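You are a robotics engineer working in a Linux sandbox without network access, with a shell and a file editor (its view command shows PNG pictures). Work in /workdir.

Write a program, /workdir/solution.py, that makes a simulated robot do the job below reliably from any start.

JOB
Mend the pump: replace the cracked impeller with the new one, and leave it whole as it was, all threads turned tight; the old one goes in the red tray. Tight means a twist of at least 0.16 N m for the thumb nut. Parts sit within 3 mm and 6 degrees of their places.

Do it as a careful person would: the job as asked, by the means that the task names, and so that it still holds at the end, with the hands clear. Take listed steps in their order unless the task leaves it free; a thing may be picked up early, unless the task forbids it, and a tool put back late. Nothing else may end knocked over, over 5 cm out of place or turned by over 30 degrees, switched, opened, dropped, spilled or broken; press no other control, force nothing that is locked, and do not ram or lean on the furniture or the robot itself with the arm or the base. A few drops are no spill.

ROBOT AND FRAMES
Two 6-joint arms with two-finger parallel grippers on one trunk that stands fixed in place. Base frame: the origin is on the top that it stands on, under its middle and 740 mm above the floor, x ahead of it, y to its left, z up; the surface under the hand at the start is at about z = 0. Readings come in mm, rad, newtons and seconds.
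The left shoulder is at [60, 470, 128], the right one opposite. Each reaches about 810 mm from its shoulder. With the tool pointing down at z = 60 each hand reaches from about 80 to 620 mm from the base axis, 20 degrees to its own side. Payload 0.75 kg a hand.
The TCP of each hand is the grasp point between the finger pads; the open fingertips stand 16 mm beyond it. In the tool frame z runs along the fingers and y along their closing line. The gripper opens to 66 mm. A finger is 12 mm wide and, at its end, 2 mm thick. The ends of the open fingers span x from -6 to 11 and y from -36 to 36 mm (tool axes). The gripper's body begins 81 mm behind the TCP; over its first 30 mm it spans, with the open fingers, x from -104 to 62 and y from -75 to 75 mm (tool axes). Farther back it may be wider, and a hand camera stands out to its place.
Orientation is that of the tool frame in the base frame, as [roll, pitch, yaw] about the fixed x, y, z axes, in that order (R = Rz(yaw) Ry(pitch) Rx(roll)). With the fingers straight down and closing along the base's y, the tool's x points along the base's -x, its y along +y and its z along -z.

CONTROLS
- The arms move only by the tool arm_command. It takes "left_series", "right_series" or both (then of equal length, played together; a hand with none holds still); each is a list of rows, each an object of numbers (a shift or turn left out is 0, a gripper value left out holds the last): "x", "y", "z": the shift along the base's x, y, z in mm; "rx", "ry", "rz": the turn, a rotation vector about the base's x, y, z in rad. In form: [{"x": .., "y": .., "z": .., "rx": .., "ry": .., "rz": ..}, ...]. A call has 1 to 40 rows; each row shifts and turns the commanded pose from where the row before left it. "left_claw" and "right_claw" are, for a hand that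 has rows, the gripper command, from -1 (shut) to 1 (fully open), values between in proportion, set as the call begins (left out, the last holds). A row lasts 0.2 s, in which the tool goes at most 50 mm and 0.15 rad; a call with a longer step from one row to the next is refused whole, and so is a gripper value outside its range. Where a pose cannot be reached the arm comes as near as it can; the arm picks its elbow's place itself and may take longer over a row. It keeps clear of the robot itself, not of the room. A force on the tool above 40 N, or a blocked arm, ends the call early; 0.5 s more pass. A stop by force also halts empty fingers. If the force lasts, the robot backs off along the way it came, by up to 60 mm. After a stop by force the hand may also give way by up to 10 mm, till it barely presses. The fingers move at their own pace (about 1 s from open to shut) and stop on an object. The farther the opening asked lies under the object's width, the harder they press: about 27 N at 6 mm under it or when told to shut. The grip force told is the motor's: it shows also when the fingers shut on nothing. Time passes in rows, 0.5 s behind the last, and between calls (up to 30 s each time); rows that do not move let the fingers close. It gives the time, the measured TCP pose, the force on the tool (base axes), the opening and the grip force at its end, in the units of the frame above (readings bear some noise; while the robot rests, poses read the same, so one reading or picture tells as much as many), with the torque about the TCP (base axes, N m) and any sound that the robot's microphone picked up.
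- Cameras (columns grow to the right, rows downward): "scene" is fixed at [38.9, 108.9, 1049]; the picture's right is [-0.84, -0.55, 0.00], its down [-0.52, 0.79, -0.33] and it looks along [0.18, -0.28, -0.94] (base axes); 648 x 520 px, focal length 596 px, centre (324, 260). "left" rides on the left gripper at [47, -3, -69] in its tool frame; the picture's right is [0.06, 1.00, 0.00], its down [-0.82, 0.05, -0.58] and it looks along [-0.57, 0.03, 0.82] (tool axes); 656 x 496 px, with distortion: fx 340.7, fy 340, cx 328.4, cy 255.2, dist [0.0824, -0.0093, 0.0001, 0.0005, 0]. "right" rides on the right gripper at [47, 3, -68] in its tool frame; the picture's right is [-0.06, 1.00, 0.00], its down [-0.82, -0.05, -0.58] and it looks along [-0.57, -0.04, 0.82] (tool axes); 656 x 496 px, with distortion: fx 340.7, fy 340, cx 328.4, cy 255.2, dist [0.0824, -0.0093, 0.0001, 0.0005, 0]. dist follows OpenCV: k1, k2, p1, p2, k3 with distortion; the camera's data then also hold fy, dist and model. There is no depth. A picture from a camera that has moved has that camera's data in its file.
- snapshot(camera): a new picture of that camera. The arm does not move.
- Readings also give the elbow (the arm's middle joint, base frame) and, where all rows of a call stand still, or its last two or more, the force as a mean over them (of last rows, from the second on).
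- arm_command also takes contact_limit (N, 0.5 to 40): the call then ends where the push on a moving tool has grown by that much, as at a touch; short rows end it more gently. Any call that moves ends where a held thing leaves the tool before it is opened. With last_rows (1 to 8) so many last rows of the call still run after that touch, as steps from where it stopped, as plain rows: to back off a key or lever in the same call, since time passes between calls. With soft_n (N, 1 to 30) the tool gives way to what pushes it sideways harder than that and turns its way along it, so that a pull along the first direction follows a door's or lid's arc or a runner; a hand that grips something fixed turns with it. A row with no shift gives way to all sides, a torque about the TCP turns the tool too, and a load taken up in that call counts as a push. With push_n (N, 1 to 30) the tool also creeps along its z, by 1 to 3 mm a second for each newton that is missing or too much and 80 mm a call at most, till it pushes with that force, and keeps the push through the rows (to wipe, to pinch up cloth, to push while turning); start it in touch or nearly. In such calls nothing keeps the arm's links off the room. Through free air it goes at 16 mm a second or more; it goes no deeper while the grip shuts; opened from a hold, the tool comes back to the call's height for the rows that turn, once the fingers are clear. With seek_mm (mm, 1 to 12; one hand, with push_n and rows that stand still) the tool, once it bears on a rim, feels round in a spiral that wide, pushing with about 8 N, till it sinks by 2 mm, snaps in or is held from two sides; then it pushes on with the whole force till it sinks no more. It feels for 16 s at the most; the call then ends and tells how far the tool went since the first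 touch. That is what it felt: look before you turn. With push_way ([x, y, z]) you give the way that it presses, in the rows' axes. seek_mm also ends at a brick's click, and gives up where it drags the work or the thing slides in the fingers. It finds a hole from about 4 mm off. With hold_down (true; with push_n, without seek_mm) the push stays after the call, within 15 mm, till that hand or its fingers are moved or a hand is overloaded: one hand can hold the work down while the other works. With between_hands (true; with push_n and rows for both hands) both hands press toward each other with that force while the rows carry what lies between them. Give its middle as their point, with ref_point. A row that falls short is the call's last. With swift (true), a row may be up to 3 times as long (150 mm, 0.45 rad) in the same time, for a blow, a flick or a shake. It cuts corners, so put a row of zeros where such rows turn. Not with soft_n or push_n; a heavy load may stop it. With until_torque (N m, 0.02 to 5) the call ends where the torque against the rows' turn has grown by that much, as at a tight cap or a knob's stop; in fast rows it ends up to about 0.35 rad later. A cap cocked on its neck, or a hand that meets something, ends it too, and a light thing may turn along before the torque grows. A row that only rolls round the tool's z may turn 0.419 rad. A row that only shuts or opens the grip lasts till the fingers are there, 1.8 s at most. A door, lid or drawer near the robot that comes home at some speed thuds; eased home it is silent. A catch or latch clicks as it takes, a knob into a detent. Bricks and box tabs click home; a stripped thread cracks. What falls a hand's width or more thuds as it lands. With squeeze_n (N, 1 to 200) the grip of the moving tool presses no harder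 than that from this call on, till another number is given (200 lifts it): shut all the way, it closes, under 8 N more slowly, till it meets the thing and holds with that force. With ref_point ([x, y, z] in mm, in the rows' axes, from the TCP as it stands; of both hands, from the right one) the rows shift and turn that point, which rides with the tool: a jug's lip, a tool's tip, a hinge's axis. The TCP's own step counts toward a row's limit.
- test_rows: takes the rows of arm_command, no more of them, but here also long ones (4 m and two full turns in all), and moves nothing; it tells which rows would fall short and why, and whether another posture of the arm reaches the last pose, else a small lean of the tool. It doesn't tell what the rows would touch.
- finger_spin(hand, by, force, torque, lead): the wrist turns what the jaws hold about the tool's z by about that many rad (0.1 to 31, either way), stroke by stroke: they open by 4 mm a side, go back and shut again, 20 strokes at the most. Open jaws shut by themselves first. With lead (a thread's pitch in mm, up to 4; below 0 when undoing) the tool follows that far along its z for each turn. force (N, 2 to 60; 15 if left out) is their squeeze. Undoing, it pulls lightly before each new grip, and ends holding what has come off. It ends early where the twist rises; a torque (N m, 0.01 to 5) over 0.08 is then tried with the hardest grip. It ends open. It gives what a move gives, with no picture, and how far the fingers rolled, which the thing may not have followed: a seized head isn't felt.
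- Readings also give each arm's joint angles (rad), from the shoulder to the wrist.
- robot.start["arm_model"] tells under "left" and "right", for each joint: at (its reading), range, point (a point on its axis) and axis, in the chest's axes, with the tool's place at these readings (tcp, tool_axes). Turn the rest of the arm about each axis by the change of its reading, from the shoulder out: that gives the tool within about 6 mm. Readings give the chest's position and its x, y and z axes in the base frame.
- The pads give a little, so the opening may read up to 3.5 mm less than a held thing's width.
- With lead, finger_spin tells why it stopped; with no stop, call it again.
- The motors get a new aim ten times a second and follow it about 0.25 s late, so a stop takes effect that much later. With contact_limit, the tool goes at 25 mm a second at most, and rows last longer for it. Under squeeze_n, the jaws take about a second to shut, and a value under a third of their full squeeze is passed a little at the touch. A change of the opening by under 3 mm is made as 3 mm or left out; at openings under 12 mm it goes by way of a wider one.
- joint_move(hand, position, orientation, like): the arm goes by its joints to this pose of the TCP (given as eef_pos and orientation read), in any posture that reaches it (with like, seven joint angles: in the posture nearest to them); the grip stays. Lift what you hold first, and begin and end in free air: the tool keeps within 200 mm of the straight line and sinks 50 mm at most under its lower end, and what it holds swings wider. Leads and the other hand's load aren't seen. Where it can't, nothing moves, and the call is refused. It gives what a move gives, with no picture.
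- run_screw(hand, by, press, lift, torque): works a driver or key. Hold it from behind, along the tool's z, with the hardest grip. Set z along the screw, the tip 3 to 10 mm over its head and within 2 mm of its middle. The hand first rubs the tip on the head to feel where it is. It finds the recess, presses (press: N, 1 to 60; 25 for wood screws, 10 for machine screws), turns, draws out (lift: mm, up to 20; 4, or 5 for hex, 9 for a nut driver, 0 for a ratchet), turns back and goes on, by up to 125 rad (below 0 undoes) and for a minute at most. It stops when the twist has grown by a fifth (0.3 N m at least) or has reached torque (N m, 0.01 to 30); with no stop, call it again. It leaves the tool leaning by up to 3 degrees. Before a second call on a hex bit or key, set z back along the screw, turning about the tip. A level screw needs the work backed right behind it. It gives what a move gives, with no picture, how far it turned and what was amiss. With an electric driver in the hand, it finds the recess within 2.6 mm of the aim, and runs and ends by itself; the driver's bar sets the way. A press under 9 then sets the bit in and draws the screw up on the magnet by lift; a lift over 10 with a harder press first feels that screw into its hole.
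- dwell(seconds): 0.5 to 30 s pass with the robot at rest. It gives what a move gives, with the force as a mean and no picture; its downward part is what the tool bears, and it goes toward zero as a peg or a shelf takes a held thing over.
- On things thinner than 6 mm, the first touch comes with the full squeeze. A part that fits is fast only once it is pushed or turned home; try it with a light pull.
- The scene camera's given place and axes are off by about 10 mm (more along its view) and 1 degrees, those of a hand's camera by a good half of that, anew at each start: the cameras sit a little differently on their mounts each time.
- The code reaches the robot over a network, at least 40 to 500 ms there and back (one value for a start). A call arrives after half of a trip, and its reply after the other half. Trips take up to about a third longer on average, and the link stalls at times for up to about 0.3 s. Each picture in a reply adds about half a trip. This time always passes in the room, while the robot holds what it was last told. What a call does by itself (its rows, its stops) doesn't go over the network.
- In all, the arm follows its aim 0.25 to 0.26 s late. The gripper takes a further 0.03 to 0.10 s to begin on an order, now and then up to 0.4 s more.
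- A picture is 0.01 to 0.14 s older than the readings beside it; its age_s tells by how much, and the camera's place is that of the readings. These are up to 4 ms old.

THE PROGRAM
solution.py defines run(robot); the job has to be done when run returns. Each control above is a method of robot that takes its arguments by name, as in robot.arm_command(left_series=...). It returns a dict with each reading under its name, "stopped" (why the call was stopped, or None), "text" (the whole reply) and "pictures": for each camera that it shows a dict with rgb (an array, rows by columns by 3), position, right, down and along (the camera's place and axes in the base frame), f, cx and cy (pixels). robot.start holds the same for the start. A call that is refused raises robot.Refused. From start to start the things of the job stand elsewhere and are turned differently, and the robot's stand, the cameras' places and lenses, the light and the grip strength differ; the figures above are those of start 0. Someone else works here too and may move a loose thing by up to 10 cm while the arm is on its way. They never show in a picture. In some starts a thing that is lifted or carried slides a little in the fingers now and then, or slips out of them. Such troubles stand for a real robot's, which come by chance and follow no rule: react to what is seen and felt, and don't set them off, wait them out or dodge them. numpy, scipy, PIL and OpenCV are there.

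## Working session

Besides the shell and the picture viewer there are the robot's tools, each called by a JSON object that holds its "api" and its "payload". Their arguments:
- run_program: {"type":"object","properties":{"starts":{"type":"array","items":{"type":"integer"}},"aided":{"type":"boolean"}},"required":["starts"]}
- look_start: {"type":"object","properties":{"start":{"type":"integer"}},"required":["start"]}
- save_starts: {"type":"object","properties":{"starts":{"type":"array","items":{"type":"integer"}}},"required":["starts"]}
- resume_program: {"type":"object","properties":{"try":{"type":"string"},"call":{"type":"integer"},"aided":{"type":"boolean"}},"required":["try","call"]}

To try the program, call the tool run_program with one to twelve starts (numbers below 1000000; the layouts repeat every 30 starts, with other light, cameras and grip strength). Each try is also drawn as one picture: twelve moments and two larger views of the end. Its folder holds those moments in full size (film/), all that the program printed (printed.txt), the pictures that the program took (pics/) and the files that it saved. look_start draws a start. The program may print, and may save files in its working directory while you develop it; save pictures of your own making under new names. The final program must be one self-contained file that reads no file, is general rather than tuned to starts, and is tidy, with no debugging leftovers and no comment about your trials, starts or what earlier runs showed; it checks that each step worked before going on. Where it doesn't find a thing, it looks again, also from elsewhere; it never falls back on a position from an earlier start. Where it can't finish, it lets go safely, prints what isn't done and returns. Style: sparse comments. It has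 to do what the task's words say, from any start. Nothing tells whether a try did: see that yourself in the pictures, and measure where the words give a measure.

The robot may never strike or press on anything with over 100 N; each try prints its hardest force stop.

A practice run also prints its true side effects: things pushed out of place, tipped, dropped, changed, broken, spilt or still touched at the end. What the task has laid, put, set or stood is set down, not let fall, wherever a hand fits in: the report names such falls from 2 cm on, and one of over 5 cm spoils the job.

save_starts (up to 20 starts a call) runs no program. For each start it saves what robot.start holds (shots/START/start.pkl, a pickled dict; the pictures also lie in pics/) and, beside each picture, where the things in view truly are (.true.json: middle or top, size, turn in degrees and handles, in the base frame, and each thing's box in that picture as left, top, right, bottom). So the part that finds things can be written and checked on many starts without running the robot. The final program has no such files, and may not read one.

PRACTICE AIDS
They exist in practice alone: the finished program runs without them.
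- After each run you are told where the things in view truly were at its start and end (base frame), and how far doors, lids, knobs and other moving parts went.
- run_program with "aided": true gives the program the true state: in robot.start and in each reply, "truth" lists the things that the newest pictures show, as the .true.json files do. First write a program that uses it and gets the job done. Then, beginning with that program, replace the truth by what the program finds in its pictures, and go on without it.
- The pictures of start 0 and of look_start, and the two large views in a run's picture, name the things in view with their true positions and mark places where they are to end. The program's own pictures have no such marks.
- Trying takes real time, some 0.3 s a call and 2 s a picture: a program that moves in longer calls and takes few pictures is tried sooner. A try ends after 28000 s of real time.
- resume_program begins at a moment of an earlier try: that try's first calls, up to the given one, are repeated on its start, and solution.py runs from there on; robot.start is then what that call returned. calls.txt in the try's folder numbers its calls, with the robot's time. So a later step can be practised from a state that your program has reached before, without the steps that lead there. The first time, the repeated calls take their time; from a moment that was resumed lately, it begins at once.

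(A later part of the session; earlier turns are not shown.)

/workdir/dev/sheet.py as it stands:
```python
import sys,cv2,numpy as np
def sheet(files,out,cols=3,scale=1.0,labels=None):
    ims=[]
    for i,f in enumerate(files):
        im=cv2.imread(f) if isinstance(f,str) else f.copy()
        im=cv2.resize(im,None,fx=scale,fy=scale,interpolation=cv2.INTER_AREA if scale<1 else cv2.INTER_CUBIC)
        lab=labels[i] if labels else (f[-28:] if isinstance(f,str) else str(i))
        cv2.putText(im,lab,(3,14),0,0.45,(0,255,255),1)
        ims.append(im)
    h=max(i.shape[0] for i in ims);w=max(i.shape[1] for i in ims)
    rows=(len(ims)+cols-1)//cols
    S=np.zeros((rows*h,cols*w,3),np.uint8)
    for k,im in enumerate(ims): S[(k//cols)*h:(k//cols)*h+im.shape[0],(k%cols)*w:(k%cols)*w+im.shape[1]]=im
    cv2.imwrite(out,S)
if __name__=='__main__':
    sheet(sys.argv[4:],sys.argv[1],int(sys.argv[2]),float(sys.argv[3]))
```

```bash
cd /workdir/dev; cat src/a_geometry.py src/b_vision.py
```

```text
"""Replace the pump's cracked impeller.

Poses are 4x4 matrices in mm. Things are located by fitting their outlines to the edges in a
picture; every grasp and fit is aimed by the hand camera and checked afterwards.
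"""
import itertools
import re
from contextlib import suppress
from functools import cached_property

import cv2
import numpy as np
from scipy.spatial.transform import Rotation


class Trouble(Exception):
    """A step did not work out."""


# ---------------------------------------------------------------- geometry

UP = np.array([0., 0., 1.])
DOWN = np.diag([-1., 1., -1.])


def turn(vector):
    return Rotation.from_rotvec(vector).as_matrix()


def rz(angle):
    return turn(UP * angle)


def pose(p=(0, 0, 0), R=np.eye(3)):
    T = np.eye(4)
    T[:3, :3], T[:3, 3] = R, p
    return T


def inv(T):
    return pose(-T[:3, :3].T @ T[:3, 3], T[:3, :3].T)


def apply(T, points):
    return np.asarray(points, float) @ T[:3, :3].T + T[:3, 3]


def raised(T, dz):
    return pose(UP * dz) @ T


def gap(A, B):
    return np.r_[A[:3, 3] - B[:3, 3], Rotation.from_matrix(A[:3, :3] @ B[:3, :3].T).as_rotvec()]


def apart(A, B):
    return np.hypot(*(A - B)[:2, 3])


def unit(v):
    return v / np.maximum(np.linalg.norm(v, axis=-1, keepdims=True), 1e-9)


def swing(a, b):
    """The least rotation that takes direction a to direction b."""
    axis = np.cross(a, b)
    return turn(unit(axis) * np.arctan2(np.linalg.norm(axis), np.dot(a, b)))


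def tilt(T):
    return np.arccos(np.clip(T[2, 2], -1, 1))


def yaw(T):
    R = swing(T[:3, 2], UP) @ T[:3, :3]
    return np.arctan2(R[1, 0], R[0, 0])


def upright(T):
    return pose(T[:3, 3], rz(yaw(T)))


def wrap(angle):
    return (angle + np.pi) % (2 * np.pi) - np.pi


# ---------------------------------------------------------------- shapes

def ring(r, x=0., n=32):
    a = np.arange(n) * 2 * np.pi / n
    r *= 1 + (n > 12) * (np.pi / n) ** 2 / 3
    return np.c_[x + r * np.cos(a), r * np.sin(a)]


def rect(x0, x1, y0, y1):
    return np.array([[x0, y0], [x1, y0], [x1, y1], [x0, y1]], float)


def lozenge(big, small, d):
    a = np.arccos((big - small) / d)
    end, side = np.linspace(-a, a, 11), np.linspace(a, np.pi - a, 7)
    half = np.r_[np.c_[d + small * np.cos(end), small * np.sin(end)], big * np.c_[np.cos(side), np.sin(side)]]
    return np.r_[half, -half]


class Solid:
    """A convex prism.

    edges: b, t, s for its bottom, top and side edges where they form the silhouette, in capitals
    for creases too. dark: 1 if it is darker than what lies behind it, -1 if brighter.
    """

    def __init__(self, polygon, z0, z1, edges='bts', dark=0, top=None, hides=True):
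        n = len(polygon)
        i = np.arange(n)
        j = (i + 1) % n
        V = np.r_[np.c_[polygon, np.full(n, z0)], np.c_[polygon if top is None else top, np.full(n, z1)]]
        self.corners, self.dark, self.hides = V, dark, hides
        self.normals = np.r_[unit(np.cross(V[j] - V[i], V[i + n] - V[i])), [-UP, UP]]
        self.depths = (self.normals * V[np.r_[i, 0, n]]).sum(1)
        kinds = dict(b=(i, j, i, i * 0 + n), t=(i + n, j + n, i, i * 0 + n + 1), s=(i, i + n, i, (i - 1) % n))
        self.edges = np.concatenate([np.c_[np.transpose(kinds[k.lower()]), np.full(n, k.isupper())] for k in edges])

    def moved(self, T):
        new = object.__new__(Solid)
        normals = self.normals @ T[:3, :3].T
        vars(new).update(vars(self), corners=apply(T, self.corners), normals=normals,
                         depths=self.depths + normals @ T[:3, 3])
        return new


def moved(shape, T):
    return [solid.moved(T) for solid in shape]


def blank(shape):
    """The same shape without edges: it only hides what is behind it."""
    shape = moved(shape, pose())
    for solid in shape:
        solid.edges = solid.edges[:0]
    return shape


def circle(r, z, dark=0, x=0.):
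    return Solid(ring(r, x), z - .05, z, 'T', dark, hides=False)


def fingers(opening, length=41.3):
    shape = []
    for side in (-1, 1):
        def section(back):
            y = sorted(side * (opening / 2 + np.array([.1007 * back, 1.62 + .446 * back])))
            return rect(-1.8 - .362 * back, 8.15 + .201 * back, *y)
        shape.append(Solid(section(length), 16 - length, 16, 'ts', 1, top=section(0)))
    return shape


STUD_X, STUD_TOP, SHAFT_TOP = 52., 91.5, 97.
THREAD = 6.2
PITCH = 1.

PUMP = [Solid(rect(-69.7, 69.7, -39.6, 39.6), 3, 6.8, 'bt'),
        Solid(rect(-31.7, 31.7, -25.9, 25.9), 11, 40.2, 'Ts'),
        Solid(rect(-20.8, 20.8, 25.9, 37.2), 11.7, 41.2),
        Solid(rect(-22, 22, -26.4, -25.9), 15.9, 35.3, hides=False),
        Solid(ring(26.8), 50.9, 71.8, 'bs'),
        Solid(ring(7.9, n=24), 20, 50, 's').moved(pose([8, 0, 63.1], turn([-np.pi / 2, 0, 0]))),
        circle(25.9, 72.2, 1), circle(24.5, 72.2, -1), circle(23.6, 72.1, 1),
        Solid(ring(2.65, n=16), 72, 95.8, 'ts'),
        Solid(rect(-59, 59, -8.5, 8.5), 65.5, 71.3)]
for stud in (-STUD_X, STUD_X):
    PUMP += [Solid(ring(5.1, stud, 6), 4, 65.5, 's'), Solid(ring(2.95, stud, 16), 72, 90.6, 'ts')]
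COVER = [Solid(lozenge(28.4, 9.4, STUD_X), 0, 6), Solid(ring(20.9), 6, 36.5, 'Ts'),
         Solid(ring(11.1), 36.5, 52, 's'), Solid(ring(11.6), 52.4, 54.4, 'ts'), circle(8.3, 56.3, 1),
         circle(3.7, 6.05, x=-STUD_X), circle(3.7, 6.05, x=STUD_X)]
NUT = [Solid(ring(7.6), 0, 19.7, 'bs', 1), Solid(ring(13.7), 19.7, 29, dark=1),
       Solid(ring(13.7), 29, 30.4, 'ts', 1, top=ring(13))]
CAP = [Solid(ring(7.5), 0, 13.2)]
IMPELLER = [Solid(ring(21), 0, 1.5), Solid(ring(7.15), 12, 30.4, 'Ts'), circle(3.27, 30.6, 1)]
TRAY = np.array([130., 120.])
TRAY_FLOOR = 4.


# ---------------------------------------------------------------- vision

CELL = 4.
GRID = np.stack(np.meshgrid(np.arange(-120, 560, CELL), np.arange(-520, 520, CELL), indexing='ij'), -1)


def far(T):
    return np.linalg.norm(GRID - T[:2, 3], axis=2)


def disc(radius):
    return cv2.getStructuringElement(cv2.MORPH_ELLIPSE, (2 * int(radius / CELL) + 1,) * 2)


def hidden(shape, eye, points, margin):
    out = np.zeros(len(points), bool)
    for solid in shape:
        if solid.hides:
            rate = (points - eye) @ solid.normals.T
            t = (solid.depths - margin - solid.normals @ eye) / np.where(abs(rate) < 1e-9, 1e-9, rate)
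            out |= np.where(rate < 0, t, 0).max(1) < np.where(rate >= 0, t, 1).min(1).clip(max=1)
    return out


class Picture:
    """A camera picture. pose places the camera; screen holds what blocks its view, in camera axes."""

    def __init__(self, data):
        self.rgb = np.ascontiguousarray(data['rgb'][:, :, :3])
        self.size = np.array(self.rgb.shape[1::-1])
        self.focal = np.array([data['f'], data.get('fy', data['f'])])
        self.centre = np.array([data['cx'], data['cy']]) - .5
        self.dist = np.array(data.get('dist', np.zeros(5)), float)
        axes = np.column_stack([data['right'], data['down'], data['along']])
        self.pose = pose(data['position'], Rotation.from_matrix(axes).as_matrix())
        self.tone = np.log(cv2.GaussianBlur(self.rgb.astype(np.float32), (0, 0), .7) + 40)
        self.screen = []
        self.maps = {}

    def project(self, points):
        z = np.maximum(points[..., 2], 1.)
        x, y = points[..., 0] / z, points[..., 1] / z
        k1, k2, p1, p2, k3 = self.dist
        r = np.minimum(x * x + y * y, 2.5)
        g = 1 + r * (k1 + r * (k2 + r * k3))
        return np.stack([x * g + 2 * p1 * x * y + p2 * (r + 2 * x * x),
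                         y * g + p1 * (r + 2 * y * y) + 2 * p2 * x * y], -1) * self.focal + self.centre

    def shows(self, points, uv):
        return (points[..., 2] > 15) & (uv > 3).all(-1) & (uv < self.size - 4).all(-1)

    def rays(self, uv):
        flat = (np.asarray(uv, float).reshape(-1, 1, 2) - self.centre) / self.focal
        flat = cv2.undistortPoints(flat, np.eye(3), self.dist).reshape(-1, 2)
        return np.c_[flat, np.ones(len(flat))]

    def ground(self, uv, z):
        rays, eye = self.rays(uv) @ self.pose[:3, :3].T, self.pose[:3, 3]
        return eye + rays * (z - eye[2]) / np.minimum(rays[:, 2:], -.05)

    @staticmethod
    def sample(image, uv, how=cv2.INTER_LINEAR):
        return cv2.remap(image, uv.astype(np.float32), None, how, borderMode=cv2.BORDER_REPLICATE)

    @cached_property
    def slopes(self):
        gx, gy = (cv2.Sobel(self.tone, cv2.CV_32F, *d, scale=.125) for d in ((1, 0), (0, 1)))
        best = (gx * gx + gy * gy).argmax(2)[..., None]
        return np.take_along_axis(gx, best, 2)[..., 0], np.take_along_axis(gy, best, 2)[..., 0]

    @cached_property
    def colours(self):
        """Masks by colour, with the pale table as white."""
        log = np.log(cv2.GaussianBlur(self.rgb.astype(np.float32), (0, 0), 1) + 6)
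        light = log.mean(2)
        paleness = light - 3 * np.maximum(np.ptp(log, axis=2) - .3, 0)
        r, g, b = np.moveaxis(log - np.median(log[paleness >= np.percentile(paleness, 70)], axis=0), 2, 0)
        light, hue = (r + g + b) / 3, np.hypot(r - g, g - b)
        smooth = cv2.blur(np.hypot(*self.slopes), (3, 3)) < .022
        masks = dict(red=(r - g > .4) & (r - g > 2 * (g - b)) & (light > -1.7),
                     brown=(r - g > .15) & (g - b > .15) & (r - g < 2 * (g - b)) & (light < -.25),
                     blue=(b - r > .11) & (g - r > .01) & (b - g > .01) & ((light > -.9) | (b - r > .45)),
                     green=(g - r > .25) & (g - b > .2),
                     black=(light < -.65) & (hue < .3),
                     table=(hue < .13) & (light > -.85) & smooth)
        return {name: mask.astype(np.uint8) for name, mask in masks.items()}

    def silhouette(self, shape):
        mask = np.zeros(self.rgb.shape[:2], np.uint8)
        for solid in shape:
            points = np.r_[solid.corners, solid.corners[solid.edges[:, :2]].mean(1)]
            cv2.fillConvexPoly(mask, cv2.convexHull(self.project(points).astype(np.int32)), 1)
        return mask

    @property
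    def unscreened(self):
        return cv2.erode(1 - self.silhouette(self.screen), np.ones((9, 9), np.uint8))

    def plan(self, colour, z=0.):
        """Seen from above: which cells of the grid are in view, and which of them have this colour."""
        points = apply(inv(self.pose), np.dstack([GRID, np.full(GRID.shape[:2], z)]))
        uv = self.project(points)
        seen = self.shows(points, uv) & (self.sample(self.unscreened, uv, cv2.INTER_NEAREST) > 0)
        seen &= np.hypot(points[..., 0], points[..., 1]) < 1.4 * points[..., 2]
        return seen, seen & (self.sample(self.colours[colour] * np.float32(1), uv) > .6)

    def blobs(self, colour, z, least, most):
        """Places of the patches of one colour whose area, in mm2 across the line of sight, is in range."""
        mask = cv2.morphologyEx(self.colours[colour] & self.unscreened, cv2.MORPH_CLOSE, np.ones((3, 3), np.uint8))
        count, _, stats, middles = cv2.connectedComponentsWithStats(mask)
        if count < 2:
            return []
        places = self.ground(middles[1:], z)
        local = apply(inv(self.pose), places)
        areas = stats[1:, cv2.CC_STAT_AREA] * local[:, 2] ** 3 / np.linalg.norm(local, axis=1) / self.focal.prod()
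        return list(places[(areas > least) & (areas < most) & (stats[1:, cv2.CC_STAT_AREA] > 12)])

    def share(self, colour, shape, T):
        """How much of a shape's silhouette has this colour."""
        mask = self.silhouette(moved(shape, inv(self.pose) @ T)) & self.unscreened
        return (mask & self.colours[colour]).sum() / max(mask.sum(), 1)

    def clutter(self, points, shape):
        """The shares of these points that are seen against something other than table or shape, and unseen."""
        known = cv2.dilate(self.silhouette(moved(shape, inv(self.pose))), np.ones((15, 15), np.uint8))
        points = apply(inv(self.pose), points)[None]
        uv = self.project(points)
        seen = self.shows(points, uv) & (self.sample(self.unscreened & ~known, uv, cv2.INTER_NEAREST) > 0)
        return np.mean(seen & (self.sample(self.colours['table'], uv, cv2.INTER_NEAREST) == 0)), np.mean(~seen)

    def outline(self, shape, T, spacing=4.):
        """Visible edge points of a shape at T (camera axes): points, pixels, outward normals, contrast signs."""
        eye, rows = inv(T)[:3, 3], []
        for solid in (solid for solid in shape if len(solid.edges)):
            front = solid.normals @ eye > solid.depths
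            a, b = front[solid.edges[:, 2]], front[solid.edges[:, 3]]
            keep = (a != b) | (a & b & (solid.edges[:, 4] > 0))
            edges, rim = solid.edges[keep], (a != b)[keep]
            uv = self.project(apply(T, solid.corners))
            lengths = np.minimum(np.linalg.norm(uv[edges[:, 0]] - uv[edges[:, 1]], axis=1), 800)
            n = np.diff(np.floor(np.r_[0, np.cumsum(lengths)] / spacing + .5)).astype(int)
            e = np.repeat(np.arange(len(edges)), n)
            t = (np.arange(len(e)) - np.repeat(np.cumsum(n) - n, n) + .5) / n[e]
            A, B = solid.corners[edges[e, 0]], solid.corners[edges[e, 1]]
            rows.append(np.c_[A + (B - A) * t[:, None], B - A,
                              solid.normals[edges[e, 2]] + solid.normals[edges[e, 3]], rim[e] * solid.dark])
        rows = np.concatenate(rows)
        local = apply(T, rows[:, :3])
        rows = rows[self.shows(local, self.project(local)) & ~hidden(self.screen, np.zeros(3), local, -.5)]
        rows = rows[~hidden(shape, eye, rows[:, :3], .25)]
        uv = self.project(apply(T, rows[:, :3]))
        along = unit(self.project(apply(T, rows[:, :3] + .2 * unit(rows[:, 3:6]))) - uv)
        normals = along[:, ::-1] * [1, -1]
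        outward = self.project(apply(T, rows[:, :3] + .2 * rows[:, 6:9])) - uv
        return rows[:, :3], uv, normals * np.where((outward * normals).sum(1) < 0, -1, 1)[:, None], rows[:, 9]

    def edges_across(self, uv, normals, dark, reach):
        """Offsets and weights of the strongest few edges along each normal."""
        d = np.arange(-reach - 1, reach + 1.01, .5)
        line, along = uv[:, None] + d[:, None] * normals[:, None], (normals[:, ::-1] * [-1, 1])[:, None]
        profile = sum(self.sample(self.tone, line + k * along) for k in (-1.3, 0, 1.3)) / 3
        change = profile[:, 2:] - profile[:, :-2]
        light = change.mean(2)
        strength = np.hypot(light, 1.5 * np.linalg.norm(change - light[..., None], axis=2))
        strength[dark[:, None] * light < 0] = 0
        a, b, c = strength[:, :-2], strength[:, 1:-1], strength[:, 2:]
        peaks = np.where((b > a) & (b >= c) & (b > .012), b, 0)
        offsets = np.where(peaks > 0, d[2:-2] + .25 * (a - c) / np.minimum(a - 2 * b + c, -1e-9), 0)
        best = np.argsort(-peaks, 1)[:, :4]
        peaks = np.take_along_axis(peaks, best, 1)
        weights = peaks ** 2 / (peaks ** 2 + .04 ** 2) * np.sqrt(peaks / np.maximum(peaks[:, :1], 1e-9))
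        return np.take_along_axis(offsets, best, 1), weights

    def fit(self, shape, T, spread, pivot, reaches=(10, 6, 4, 3)):
        """Refine T to the edges; spread is how far it may shift and turn in the axes of pivot.

        Returns the share of the outline that found an edge, and the pose.
        """
        start, back, x = inv(self.pose) @ T @ pivot, inv(pivot), np.zeros(6)
        stiffness, probes = 1 / np.array(spread, float) ** 2, np.diag([.05, .05, .05, 1e-3, 1e-3, 1e-3])

        def placed(x):
            return start @ pose(x[:3], turn(x[3:])) @ back

        for reach in reaches:
            points, uv, normals, dark = self.outline(shape, placed(x))
            if len(points) < 12:
                return 0., T
            offsets, weights = self.edges_across(uv, normals, dark, reach)
            x0 = x
            J = np.column_stack([((self.project(apply(placed(x0 + h), points)) - uv) * normals).sum(1) / h.sum()
                                 for h in probes])
            for width in np.geomspace(.45 * reach, max(.15 * reach, .6), 8):
                misses = offsets - (J @ (x - x0))[:, None]
                votes = weights * np.exp(-.5 * (misses / width) ** 2)
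                total = votes.sum(1)
                trust = total / (total + .15) / (6 * width ** 2)
                miss = (votes * misses).sum(1) / (total + 1e-9)
                x = x + np.linalg.solve(J.T @ (J * trust[:, None]) + np.diag(stiffness),
                                        J.T @ (trust * miss) - stiffness * x)
        return float(np.mean(total > .25)), self.pose @ placed(x)

    def edge_maps(self, cell):
        if cell not in self.maps:
            gx, gy = self.slopes
            size = np.hypot(gx, gy) + 1e-6
            strength, (w, h), maps = size ** 2 / (size ** 2 + .025 ** 2), self.size // cell, []
            for a in np.arange(16) * np.pi / 8:
                match = np.maximum((gx * np.cos(a) + gy * np.sin(a)) / size, 0).astype(np.float32)
                edge = cv2.dilate(strength * cv2.pow(match, 8), np.ones((cell + 1, cell + 1), np.uint8))
                edge = cv2.resize(edge[:h * cell, :w * cell], (w, h), interpolation=cv2.INTER_AREA)
                maps.append(cv2.GaussianBlur(edge, (0, 0), .7))
            maps += [np.maximum(maps[k], maps[k + 8]) for k in range(8)]
            self.maps[cell] = np.array([m - .6 * cv2.blur(m, (9, 9)) for m in maps])
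        return self.maps[cell]

    def seek(self, shape, guesses, radius, count, cell=2, level=False):
        """Slide each guess over the picture by up to radius pixels; returns the best few poses.

        level: slide it at its own height rather than across the line of sight.
        """
        n, found = int(radius / cell), []
        maps = np.pad(self.edge_maps(cell), ((0, 0), (n + 1, n + 1), (n + 1, n + 1)))
        for T in guesses:
            points, uv, normals, dark = self.outline(shape, inv(self.pose) @ T, 2.5 * cell)
            if len(points) < 12:
                continue
            way = np.round(np.arctan2(normals[:, 1], normals[:, 0]) * 8 / np.pi).astype(int)
            way = np.where(dark > 0, way % 16, np.where(dark < 0, (way + 8) % 16, 16 + way % 8))
            score = np.zeros((2 * n + 1, 2 * n + 1), np.float32)
            for k, (u, v) in zip(way, ((uv + .5) / cell).astype(int) + 1):
                score += maps[k, v:v + 2 * n + 1, u:u + 2 * n + 1]
            middle = apply(T, points.mean(0))
            local = apply(inv(self.pose), middle)
            for _ in range(2):
                v, u = np.unravel_index(score.argmax(), score.shape)
                there = self.project(local) + (np.array([u, v]) - n) * cell
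                there = self.ground(there, middle[2])[0] if level else apply(self.pose, self.rays(there)[0] * local[2])
                found.append((score[v, u] / (len(way) + 20), pose(there - middle) @ T))
                score[max(v - 3, 0):v + 4, max(u - 3, 0):u + 4] = -1
        return [T for _, T in sorted(found, key=lambda f: -f[0])[:count]]

    def best(self, shape, guesses, spread, pivot, reaches=(10, 6, 4, 3)):
        fits = [self.fit(shape, T, spread, pivot, reaches) for T in guesses]
        return max(fits, key=lambda f: f[0], default=(0., None))

    def tray(self, last=None):
        """Where the red tray is: a red rectangle of its size with no red around. Less will do where it last was."""
        seen, red = self.plan('red', 10.)
        cells, best = np.moveaxis(np.mgrid[-30:31, -30:31], 0, -1) * CELL, (1.3, None)
        likely = np.zeros(seen.shape) if last is None else np.exp(-.5 * (far(last) / 12) ** 2)

        def mean(image, mask):
            return cv2.filter2D(np.float32(image), -1, np.float32(mask / mask.sum()), borderType=cv2.BORDER_CONSTANT)

        for angle in np.radians(np.arange(0, 180, 10)):
            beyond = (abs(cells @ rz(angle)[:2, :2]) - TRAY / 2).max(2)
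            inside, band = beyond < -3, (beyond > 3) & (beyond < 18)
            score = .4 * likely + sum(mean(np.where(good, 1, -2 * seen), mask) / (.85 * mean(seen, mask) + .15)
                                      for good, mask in ((red, inside), (seen & ~red, band)))
            score *= np.minimum(mean(red, inside), mean(seen, band)) > .4 - .3 * likely
            at = np.unravel_index(score.argmax(), score.shape)
            if score[at] > best[0]:
                best = score[at], pose([*GRID[at], 0], rz(angle))
        return best[1]
```

```bash
cd /workdir/dev; cat src/c_arm.py; cat harness.py; cat lv.py; cat an28.py
```

```text
# ---------------------------------------------------------------- arms

JOINTS = [0, 1, 3, 4, 5, 6]
SHOULDER, ROLL = 1, 5
SAG = np.radians([0, -.55, -.3, 0, -.1, 0])
FRICTION = np.radians([.17, 1.1, .55, .38, .38, .28])
SCATTER = np.radians([.07, .15, .17, .2, .13, .15])
ROLL_LIMIT = 2.8
STRETCH = 575.
PAD = np.array([0., 0., 10.])


def tool_pose(reply, side):
    return pose(reply[side + '_eef_pos'], Rotation.from_euler('xyz', reply[side + '_orientation']).as_matrix())


class Arm:
    """One arm, steered in joint space with its sag, friction and reading errors allowed for."""

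    def __init__(self, robot, side, sounds):
        start, model = robot.start, robot.start['arm_model'][side]
        chest = pose(start['chest position'], np.transpose(start['chest axes']))
        self.robot, self.side, self.sounds = robot, side, sounds
        self.signs = np.r_[np.ones(5), -np.sign(np.dot(model['axis'][-1], model['tool_axes'][2]))]
        self.zero, self.limits = np.array(model['at'])[JOINTS] * self.signs, np.array(model['range'])[JOINTS]
        self.points = apply(chest, np.array(model['point'])[JOINTS])
        self.axes = unit(np.array(model['axis'])[JOINTS] @ chest[:3, :3].T) * self.signs[:, None]
        self.home = chest @ pose(model['tcp'], Rotation.from_matrix(np.transpose(model['tool_axes'])).as_matrix())
        self.shoulder = self.points[SHOULDER]
        self.wrist = apply(inv(self.home), self.points[4])
        self.offset, self.shift, self.sights = np.zeros(6), np.zeros(3), []
        self.lag = np.c_[SAG, FRICTION]
        self.doubt = np.array([np.diag([.3 * f, .2 * f]) ** 2 for f in FRICTION])
        self.read(start)
        self.aim = self.q.copy()
        self.camera = inv(tool_pose(start, side)) @ Picture(start['pictures'][side]).pose
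        self.part = self.hold = self.grasp = None
        self.resting = self.adrift = False

    def fk(self, q):
        T, axes, points = np.eye(4), np.zeros((6, 3)), np.zeros((6, 3))
        for i, R in enumerate(turn(self.axes * (q - self.zero)[:, None])):
            axes[i], points[i] = T[:3, :3] @ self.axes[i], apply(T, self.points[i])
            T = T @ pose(self.points[i] - R @ self.points[i], R)
        T = T @ self.home
        return T, np.r_[np.cross(axes, T[:3, 3] - points).T, axes.T]

    def at(self, q=None):
        return pose(self.shift) @ self.fk((self.q if q is None else q) + self.offset)[0]

    def jacobian(self, q, point):
        T, J = self.fk(q + self.offset)
        J[:3] += np.cross(J[3:].T, T[:3, :3] @ point).T
        return J

    def ik(self, T, q):
        weight = np.array([1, 1, 1, 200, 200, 200.])
        for _ in range(40):
            F, J = self.fk(q + self.offset)
            miss, J = gap(T, pose(self.shift) @ F) * weight, J * weight[:, None]
            d = np.linalg.solve(J.T @ J + 4 * np.eye(6), J.T @ miss)
            q = q + d * min(1, .3 / max(abs(d).max(), 1e-9))
            if abs(d).max() < 1e-5:
                break
        if np.linalg.norm(miss) > 1 or (q < self.limits[:, 0] + .04).any() or (q > self.limits[:, 1] - .04).any():
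            raise Trouble(f'the {self.side} hand cannot reach {np.round(T[:3, 3])}')
        return q

    def read(self, reply):
        q = np.array(reply[self.side + '_joint angles'])[JOINTS] * self.signs
        T, J = self.fk(q)
        weight = np.array([1, 1, 1, 300, 300, 300.])
        J, miss = J * weight[:, None], gap(tool_pose(reply, self.side), T) * weight
        self.q = q + np.linalg.solve(J.T @ J + 1e4 * np.eye(6), J.T @ miss)
        self.opening, self.push = reply[self.side + '_opening'], reply[self.side + '_wrist_force'][2]
        self.twist = reply[self.side + '_torque'][2]
        self.listen(reply)

    def listen(self, reply):
        self.sounds += re.findall(r'\b(pop|snap)\b', reply['text'])

    def heading(self, p):
        return np.arctan2(*(p - self.shift - self.shoulder)[1::-1])

    def distance(self, p):
        return np.hypot(*(p - self.shoulder)[:2])

    def roll_of(self, T):
        return wrap(yaw(T @ pose(R=DOWN)) - self.heading(T[:3, 3]))

    def facing(self, p, roll=0., lean=0.):
        """The tool at p, pointing down but for an outward lean."""
        return pose(p, rz(self.heading(np.array(p))) @ turn([0, -lean, 0]) @ rz(roll) @ DOWN)

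    def lean_for(self, T):
        outward = np.cross(unit((T[:3, 3] - self.shoulder) * [1, 1, 0]), UP)
        for lean in np.arange(0, .9, .02):
            leaning = pose(T[:3, 3], turn(outward * lean) @ T[:3, :3])
            if np.linalg.norm(apply(leaning, self.wrist) - self.shift - self.shoulder) < STRETCH:
                break
        return lean, leaning

    def within_reach(self, T):
        return self.lean_for(T)[1]

    def send(self, aims, **options):
        rows, last = [], self.aim
        for aim in aims:
            d = gap(self.fk(aim)[0], self.fk(last)[0])
            most = .41 if abs(aim - last)[:ROLL].max() < 1e-9 else .147
            n = int(max(np.linalg.norm(d[:3]) / 49, np.linalg.norm(d[3:]) / most)) + 1
            rows += [dict(zip(('x', 'y', 'z', 'rx', 'ry', 'rz'), (d / n).tolist()))] * n
            last = aim
        for i in range(0, len(rows), 40):
            reply = self.robot.arm_command(**{self.side + '_series': rows[i:i + 40]}, **options)
            if reply['stopped']:
                break
        self.read(reply)
        self.aim, self.resting = last.copy(), False
        if reply['stopped'] or 'out of reach' in reply['text']:
            self.aim, self.adrift = self.q.copy(), True
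            raise Trouble(f'the {self.side} arm was stopped')

    def follow(self, path, free=True, rest=0, **options):
        """Go through joint poses, leading each joint by its friction; free moves refine that lead."""
        path = np.r_[[self.q], path]
        steps, sag, friction = np.diff(path, axis=0), *self.lag.T
        way = np.zeros_like(steps)
        for j in range(6):
            side, k = np.clip((self.aim - self.q - sag)[j] / friction[j], -1, 1), 0
            while k < len(steps):
                end = k + 1
                while end < len(steps) and steps[end, j] * steps[k, j] >= 0 and (steps[k, j] or not steps[end, j]):
                    end += 1
                run = steps[k:end, j].sum()
                side = np.sign(run) if abs(run) > .4 * SCATTER[j] else side
                way[k:end, j], k = side, end
        aims = list(path[1:] + sag + way * friction)
        self.send(aims + aims[-1:] * rest, **options)
        free = free and not self.adrift and abs(self.push) < 5
        for j in np.flatnonzero(free * (abs(way[-1]) == 1) * (abs(self.q - path[0]) > 2 * SCATTER)):
            self.doubt[j, 0, 0] += (.03 * FRICTION[j] * (1 + 8 * abs(self.q - path[0])[:3].sum())) ** 2
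            h, miss = np.array([1, way[-1, j]]), path[-1, j] - self.q[j]
            spread = np.sqrt(h @ self.doubt[j] @ h + 2 * SCATTER[j] ** 2)
            gain = self.doubt[j] @ h / spread ** 2
            self.lag[j] += gain * np.clip(miss, -2.2 * spread, 2.2 * spread)
            self.doubt[j] -= np.outer(gain, h @ self.doubt[j])

    def line(self, T, q, speed):
        """Joint poses along an eased straight line, bent round the trunk where it would pass too near."""
        start = self.at(q)
        ends = np.array([start[:3, 3], T[:3, 3]])
        first, last = (rz(-self.heading(A[:3, 3])) @ A[:3, :3] for A in (start, T))
        spin = Rotation.from_matrix(last @ first.T).as_rotvec()
        clear = min(*np.hypot(*ends[:, :2].T), 160.)
        n = int(1.25 * max(np.linalg.norm(ends[1] - ends[0]) / (.2 * speed), np.linalg.norm(spin) / .11)) + 2
        path = []
        for t in np.arange(1, n + 1) / n:
            t -= .6 * np.sin(2 * np.pi * t) / (2 * np.pi)
            p = [1 - t, t] @ ends
            p[:2] *= max(clear / np.hypot(*p[:2]), 1)
            q = self.ik(pose(p, rz(self.heading(p)) @ turn(t * spin) @ first), q)
            path.append(q)
        return path

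    def move(self, T, speed=60., **options):
        self.follow(self.line(T, self.q, speed), **options)

    def travel(self, T, height, **options):
        """Go up to that height, roll, cross over and come down to T."""
        here, path = self.at(), [self.q]
        if here[2, 3] < height - 5:
            path += self.line(self.within_reach(raised(here, height - here[2, 3])), self.q, 140.)
        roll = self.roll_of(T) - self.roll_of(self.at(path[-1]))
        if abs(roll) > .5:
            n = int(abs(roll) / .38) + 1
            path += [path[-1] + np.eye(6)[ROLL] * roll * k / n for k in range(1, n + 1)]
        if T[2, 3] < height - 5:
            path += self.line(self.within_reach(raised(T, height - T[2, 3])), path[-1], 200.)
        self.follow(path[1:] + self.line(T, path[-1], 140.), rest=1, **options)

    def error(self, T, point=PAD):
        return gap(T @ pose(point), self.at() @ pose(point))

    def settle(self, T, point=PAD, side=.8, height=2., lean=.025, spin=.05, tries=8):
        """Correct the pose by small steps, each with the few joints that help most."""
        allowed, stuck = np.array([side, side, height, lean, lean, spin]), np.zeros(6)
        for _ in range(tries):
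            miss = self.error(T, point) / allowed
            if np.hypot(*miss[:2]) < 1 and abs(miss[2:]).max() < 1:
                return
            J, plans = self.jacobian(self.q, point) / allowed[:, None], []
            for use in list(itertools.product((False, True), repeat=6))[1:]:
                use, d = np.array(use), np.zeros(6)
                d[use] = np.linalg.lstsq(J[:, use], miss, rcond=None)[0]
                plans.append((((miss - J @ d) ** 2).sum() + .6 * ((J * SCATTER)[:, use] ** 2).sum(), d))
            start, d = self.q, min(plans, key=lambda plan: plan[0])[1]
            d += stuck * (stuck * d > 0)
            n = int(abs(d).max() / .014) + 1
            self.follow(start + d * np.arange(1, n + 1)[:, None] / n)
            stuck = .5 * d * (abs(self.q - start) < .3 * abs(d))

    def shoulder_turn(self, q, dz):
        return np.eye(6)[SHOULDER] * dz / self.jacobian(q, PAD)[2, SHOULDER]

    def dip(self, dz, pace=4):
        """Sink or press by the shoulder alone, so that no other joint slips."""
        down = self.shoulder_turn(self.q, -dz)
        slack = self.q[SHOULDER] + self.lag[SHOULDER] @ [1, np.sign(down[SHOULDER])] - self.aim[SHOULDER]
        taut = self.aim + np.eye(6)[SHOULDER] * slack * (slack * down[SHOULDER] > 0)
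        n = int(abs(dz) / pace) + 1
        self.send([taut + down * k / n for k in range(1, n + 1)])

    def poised(self, T, dz):
        """The pose from which a dip of dz ends at T."""
        q = self.ik(T, self.q)
        return self.at(q + self.shoulder_turn(q, dz))

    def relax(self):
        slack = self.q + self.lag[:, 0]
        n = int(np.linalg.norm(gap(self.fk(slack)[0], self.fk(self.aim)[0])[:3]) / 12) + 1
        self.send(np.linspace(self.aim, slack, n + 1)[1:])

    def jaws(self, width):
        return {self.side + '_claw': float(np.clip(width / 33 - 1, -1, 1))}

    def open_to(self, width):
        self.send([self.aim] * 4, **self.jaws(width))

    def roll_to(self, angle, pace=.41, wait=0, **options):
        n = int(abs(angle - self.aim[ROLL]) / pace) + 1
        step = np.eye(6)[ROLL] * (angle - self.aim[ROLL]) / n
        self.send([self.aim] * wait + [self.aim + k * step for k in range(1, n + 1)], **options)

    def jump(self, q):
        """Go to joint angles q; unlike rows, this leaves no doubt where the motors are aimed."""
        T, like = self.fk(q)[0], np.insert(q * self.signs, 2, 0)
        self.read(self.robot.joint_move(hand=self.side, position=T[:3, 3].tolist(), like=like.tolist(),
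                                        orientation=Rotation.from_matrix(T[:3, :3]).as_euler('xyz').tolist()))
        self.aim, self.adrift = q.copy(), False

    def rest(self):
        if not self.resting:
            T = self.facing([self.shoulder[0] + 170, .94 * self.shoulder[1], 260])
            self.jump(self.ik(T, np.radians([10, -34, 115, 0, 100, 0])))
            self.resting = True

    def picture(self):
        reply = self.robot.snapshot(camera=self.side)
        self.listen(reply)
        picture = Picture(reply['pictures'][self.side])
        picture.joints = self.q
        return self.place(picture)

    def place(self, picture):
        picture.pose = self.at() @ self.camera
        picture.screen = moved(fingers(self.opening, 64.), inv(self.camera))
        if self.part:
            picture.screen += moved(self.part.shape, inv(self.camera) @ self.hold)
        return picture

    def calibrate(self, picture):
        """Find how the camera sits on the hand from the outline of the fingers."""
        tool, shape, picture.screen = self.at(), fingers(self.opening), []
        guesses = picture.seek(shape, [pose(picture.pose[:3, 2] * d) @ tool for d in (-12, -6, 0, 6, 12)], 50, 3)
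        score, T = picture.best(shape, guesses, (8, 8, 8, .008, .008, .008), pose(), (16, 8, 4, 3))
        if score > .7:
            self.camera = inv(T) @ picture.pose
        self.place(picture)
        return score

    def learn(self, epoch, T):
        """Estimate the joints' reading errors: the pump, seen at T, stands level and still on the table."""
        if self.sights and abs(self.q - self.sights[-1][1]).max() < .04:
            return
        self.sights = self.sights[-40:] + [(epoch, self.q, inv(self.at()) @ T)]
        for _ in range(3):
            H = np.eye(6) / np.radians(2.5) ** 2
            g, before = -H @ self.offset, None
            for epoch, q, seen in self.sights:
                T, J = self.at(q) @ seen, self.jacobian(q, seen[:3, 3])
                e = np.r_[T[:3, 3], -T[1, 2], T[0, 2], yaw(T)]
                terms = [(J[2:5], e[2:5], np.array([1.2, .006, .006]))]
                if before and before[0] == epoch:
                    change = np.r_[(e - before[2])[:2], wrap(e[5] - before[2][5])]
                    terms.append(((J - before[1])[[0, 1, 5]], change, np.array([1., 1., .006])))
                before = epoch, J, e
                for A, r, sigma in terms:
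                    A, r = A / sigma[:, None], r / sigma
                    weight = 1 / (1 + r @ r / 30)
                    H, g = H + weight * A.T @ A, g - weight * A.T @ r
            self.offset = self.offset + np.linalg.solve(H, g)
import pickle,time,traceback,copy,sys,shutil
import numpy as np
import main
from main import *
np.set_printoptions(precision=1,suppress=True,linewidth=220)
def state(o): return {k:v for k,v in vars(o).items() if k!='robot'}
Arm.__getstate__=state; Job.__getstate__=state
class Rec:
    def __init__(s,robot):
        s.r=robot; s.start=robot.start; s.Refused=robot.Refused; s.n=0; s.truth=robot.start.get('truth'); s.t=robot.start['time_s']; s.job=None; s.log=[]
    def __getattr__(s,k):
        f=getattr(s.r,k)
        def g(**kw):
            try: r=f(**kw)
            except s.r.Refused as e: s.n+=1; P('REFUSED',k,e); raise
            s.n+=1; s.t=r.get('time_s',s.t)
            if k=='snapshot':
                s.truth=r.get('truth'); j=s.job; fr=j.free; j.free=None
                s.log.append(dict(n=s.n,cam=kw['camera'],job=pickle.dumps(j),truth=s.truth,fits=[],data={a:b for a,b in r['pictures'][kw['camera']].items() if a!='rgb'},stack=[x.name for x in traceback.extract_stack() if 'main' in x.filename])); j.free=fr
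            odd=[l[:200] for l in r['text'].split('\n') if l.strip() and not l.startswith(('left_','right_','chest','time_s','stops so far','left joints allow','right joints allow'))]
            odd=[l for l in odd if k!='snapshot' or 'heard' in l]
            if odd: P('!!',k,odd)
            return r
        return g
R=None
def P(*a):
    with open('log.txt','a') as f: print('%3d %4.0f'%(R.n,R.t),*a,file=f)
def both(*a): P('##',*a); print(R.n,*a,flush=True)
main.print=both
def tr(*names): return ' '.join('%s%s/%d/%d'%(t['name'][:7].replace(' ','_'),[int(v) for v in t['centre']],t['yaw'],t['tilt']) for t in (R.truth or []) if 'tilt' in t and any(n in t['name'] for n in names)).replace(', ',',')
def key(part): return {'thumb nut':'nut','cover':'cover','shaft cap':'cap','cracked impeller':'cracked','new impeller':'new'}[part.name]
def hook(cls,name,after=None,before=None):
    f=getattr(cls,name)
    def g(self,*a,**k):
        if before: before(self,*a,**k)
        r=f(self,*a,**k)
        if after: after(self,r,*a,**k)
        return r
    setattr(cls,name,g)
LAST=[0.]
def on_best(self,r,shape,*a,**k):
    LAST[0]=r[0]
    if R.log and r[1] is not None: R.log[-1]['fits'].append((r[0],self.outline(shape,inv(self.pose)@r[1])[1].astype(np.float32)))
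def on_match(self,r,picture,part,*a,**k):
    if r:
        sc=picture.fit(part.shape,r[0],[.01]*6,pose(),(3,))[0]; on_best(picture,(sc,r[0]),part.shape)
        P('   match',part.name,r[0][:3,3],'yaw %.0f sc %.2f share %.2f'%(np.degrees(yaw(r[0])),sc,picture.share(part.colour,part.shape,r[0])),tr(key(part)))
    else: P('   match',part.name,'NONE',tr(key(part)))
def hold(a): return 'hold %s tilt %.1f'%(a.hold[:3,3],np.degrees(np.arctan2(a.hold[0,2],-a.hold[2,2])))
MOVES=[]
def install():
    def pre_send(s,aims,**k): s._pre=(s.q.copy(),s.aim.copy(),s.lag.copy())
    def post_send(s,r,aims,**k): MOVES.append(dict(n=R.n,side=s.side,q0=s._pre[0],aim0=s._pre[1],lag=s._pre[2],aims=np.array(aims),q=s.q.copy(),push=s.push,part=s.part and s.part.name,opts=k,stack=[x.name for x in traceback.extract_stack() if 'main' in x.filename]))
    hook(Arm,'send',post_send,pre_send)
    hook(Picture,'best',on_best)
    hook(Job,'match',on_match)
    hook(Job,'look',lambda s,r,arm,*a,**k:P('   look',arm.side[0],'sc %.2f'%LAST[0],s.pump[:3,3],'yaw %.1f tilt %.1f'%tuple(np.degrees([yaw(s.pump),tilt(s.pump)])),'tcp',arm.at()[:3,3],tr('drain')))
    hook(Job,'measure',lambda s,r,pic,part,*a:P('   measure',part.name,'sc %.2f'%LAST[0],r if r is None else round(r,2),'believed %.2f'%part.rise,tr(key(part))))
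    hook(Job,'check_hold',lambda s,r,arm,*a:P('   check_hold sc %.2f'%LAST[0],hold(arm),'op',arm.opening,tr(key(arm.part))))
    hook(Arm,'calibrate',lambda s,r,*a:P('   calibrate',s.side,'%.2f'%r,s.camera[:3,3],np.degrees(Rotation.from_matrix(s.camera[:3,:3]).as_euler('xyz')),'offset',np.degrees(s.offset)))
    N=[0]
    def pre_settle(s,T,point=PAD,**k): N[0]=R.n,s.error(T,point)
    hook(Arm,'settle',lambda s,r,T,point=PAD,**k:R.n>N[0][0] and P('   settle %d'%(R.n-N[0][0]),N[0][1]*[1,1,1,57,57,57],'->',s.error(T,point)*[1,1,1,57,57,57]),pre_settle)
    for name in('dip',):
        hook(Arm,name,lambda s,r,dz,name=name,**k:P('   %s %.1f z %.1f push %.1f op %.1f'%(name,dz,s.at()[2,3],s.push,s.opening)))
    for name in('move','travel'):
        hook(Arm,name,lambda s,r,T,*a,name=name,**k:P('   %s'%name,T[:3,3],'err',s.error(T)*[1,1,1,57,57,57],'push %.1f'%s.push))
    hook(Arm,'roll_to',lambda s,r,a,**k:P('   roll %.2f at %.2f twist %.2f push %.1f op %.1f'%(a,s.q[ROLL],s.twist,s.push,s.opening)))
    for name in('find_pump','approach','grip','lift','release','set_down','find_tray','insert','search','unscrew','screw','bear_down','scene','carry','back_off','push_home','tighten','recover','check_seat','hold_down','pull_cap'):
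        if hasattr(Job,name): hook(Job,name,before=lambda s,*a,name=name,**k:P(' ',name))
    hook(Job,'held_rise',lambda s,r,arm:sys._getframe(2).f_code.co_name=='push_home' and P('   held_rise %.1f'%r))
    hook(Picture,'tray',lambda s,r,*a:P('   tray',r if r is None else r[:2,3],tr('red tray')))
    hook(Job,'roomy_roll',lambda s,r,*a:P('   roomy',r))
    hook(Job,'free_spot',lambda s,r,*a:P('  spot',r[:2,3]))
    def checkpoint(s,action,part):
        P('== %s %s'%(action,part.name)); pickle.dump(s,open('state%d.pkl'%R.n,'wb')); pickle.dump(R.log,open('looks.pkl','wb'))
        if R.left is not None:
            R.left-=1
            if R.left<0: raise KeyboardInterrupt
    hook(Job,'perform',before=checkpoint)
def run(robot,resume=None,n=0,steps=None,script=None):
    global R
    first=R is None
    R=Rec(robot); R.left=steps; MOVES.clear()
    if first: install()
    shutil.copy('/workdir/dev/main.py','main_used.py')
    if resume:
        import glob
        job=pickle.load(open(glob.glob('/workdir/runs/%s/state%d.pkl'%(resume,n))[0],'rb')); R.n=n
        job.robot=R; job.todo=[t for t in job.todo if t[0]!='tighten']
        for a in job.arms: a.robot=R; vars(a).setdefault('adrift',False); vars(a).setdefault('sounds',[]); vars(a).setdefault('grasp',a.hold)
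        vars(job).setdefault('missing',None); vars(job).setdefault('stuck',None); job.cap.grip=22; [vars(p).setdefault('entry',p.pin-p.seat[2,3]) for p in job.parts]; job.sounds=job.arms[1].sounds=job.arms[0].sounds
    else: job=Job(R)
    R.job=job; t=time.time()
    try:
        if script: exec(open('/workdir/dev/'+script).read(),dict(globals(),job=job,R=R))
        else: type(main.run)(main.run.__code__,dict(vars(main),Job=lambda robot:job))(R)
    except KeyboardInterrupt: pass
    except Exception: both(traceback.format_exc()[-700:])
    finally:
        pickle.dump(MOVES,open('moves.pkl','wb')); pickle.dump(R.log,open('looks.pkl','wb')); pickle.dump(job,open('state%d.pkl'%R.n,'wb'))
        both('end; real %.0f s, pictures %d'%(time.time()-t,len(R.log)),'todo',len(job.todo))
import sys,pickle,glob;sys.path.insert(0,'/workdir/dev')
from harness import *
from sheet import sheet
def folder(run):
    a=str(run).split('.'); return glob.glob('/workdir/runs/%03d_start%s'%(int(a[0]),a[1] if len(a)>1 else '*'))[0]
import functools,os
@functools.cache
def looks(run):
    L=pickle.load(open(folder(run)+'/looks.pkl','rb')); F=sorted(glob.glob(folder(run)+'/pics/*.png'),key=lambda f:int(os.path.basename(f).split('_')[0]))[-len(L):]
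    for l,f in zip(L,F): l['file']=f; assert l['cam'] in f
    return {l['n']:l for l in L}
def rgb(run,l): return cv2.imread(l['file'])[:,:,::-1]
def restore(run,n):
    l=looks(run)[n]; job=pickle.loads(l['job']); pic=Picture(dict(l['data'],rgb=rgb(run,l))); arm=None
    vars(job).setdefault('missing',None)
    for a in job.arms: vars(a).setdefault('grasp',a.hold)
    if l['cam']!='scene':
        arm=job.arms[l['cam']=='right']; pic.joints=arm.q; arm.place(pic)
    return job,arm,pic,l
if __name__=='__main__':
    run=sys.argv[1]; L=looks(run)
    if len(sys.argv)==2: print([(n,l['stack'][-3]) for n,l in L.items()]); sys.exit()
    cols,scale=int(sys.argv[2]),float(sys.argv[3]); ns=[]
    for a in sys.argv[4:]:
        if '-' in a: lo,hi=map(int,a.split('-')); ns+=[n for n in L if lo<=n<=hi]
        else: ns.append(int(a))
    ims=[]
    for n in ns:
        im=cv2.resize(np.ascontiguousarray(rgb(run,L[n])[:,:,::-1]),None,fx=scale,fy=scale,interpolation=cv2.INTER_AREA if scale<1 else cv2.INTER_CUBIC)
        for (sc,uv),c in zip(L[n]['fits'],[(0,255,0),(255,0,255),(0,255,255),(0,0,255),(255,255,0)]*9):
            for p in ((uv+.5)*scale-.5).round().astype(int): im[min(p[1],im.shape[0]-1),min(p[0],im.shape[1]-1)]=c
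        ims.append(im)
    sheet(ims,'/workdir/dev/a.png',cols,1,['%d %s'%(n,' '.join('%.2f'%f[0] for f in L[n]['fits'])) for n in ns])
import sys,re,glob,multiprocessing as mp
from lv import *
def one(d):
    run='%d.%s'%(int(d.split('/')[-1][:3]),d.split('start')[-1]); out=[]
    for line in open(d+'/log.txt'):
        m=re.match(r'\s*(\d+)\s+\d+\s+measure (.*?) sc (\S+) (\S+) believed (\S+) ?(.*)',line)
        if not m or m[2]=='thumb nut': continue
        n=int(m[1]); job,arm,pic,l=restore(run,n)
        part=[p for p in job.parts if p.name==m[2]][0]
        for p in job.parts: vars(p).setdefault('entry',p.pin-p.seat[2,3])
        try: job.look(arm,part,pic)
        except Trouble: continue
        sh=pic.share(part.colour,part.shape,job.pump@part.seat)
        out.append((m[2],float(m[3]),m[4],sh,run,n,l['stack'][-3]))
    return out
if __name__=='__main__':
    with mp.Pool(8) as p: res=sum(p.map(one,sorted(glob.glob('/workdir/runs/044_*')+glob.glob('/workdir/runs/031_*'))),[])
    for name in ('new impeller','cracked impeller','shaft cap','cover'):
        r=[x for x in res if x[0]==name]; sc=np.array([x[1] for x in r]); sh=np.array([x[3] for x in r]); ri=np.array([float(x[2]) for x in r if x[2]!='None'])
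        print(name,len(r),'score',np.percentile(sc,[0,5,25,50]).round(2).tolist(),'share',np.percentile(sh,[0,5,25,50]).round(2).tolist(),'rise',np.percentile(ri,[0,5,50,95,100]).round(1).tolist())
        for x in r:
            if x[2]=='None' or abs(float(x[2]))>2 or x[1]<.5: print('   ',x[1:3],round(x[3],2),x[4:])
```

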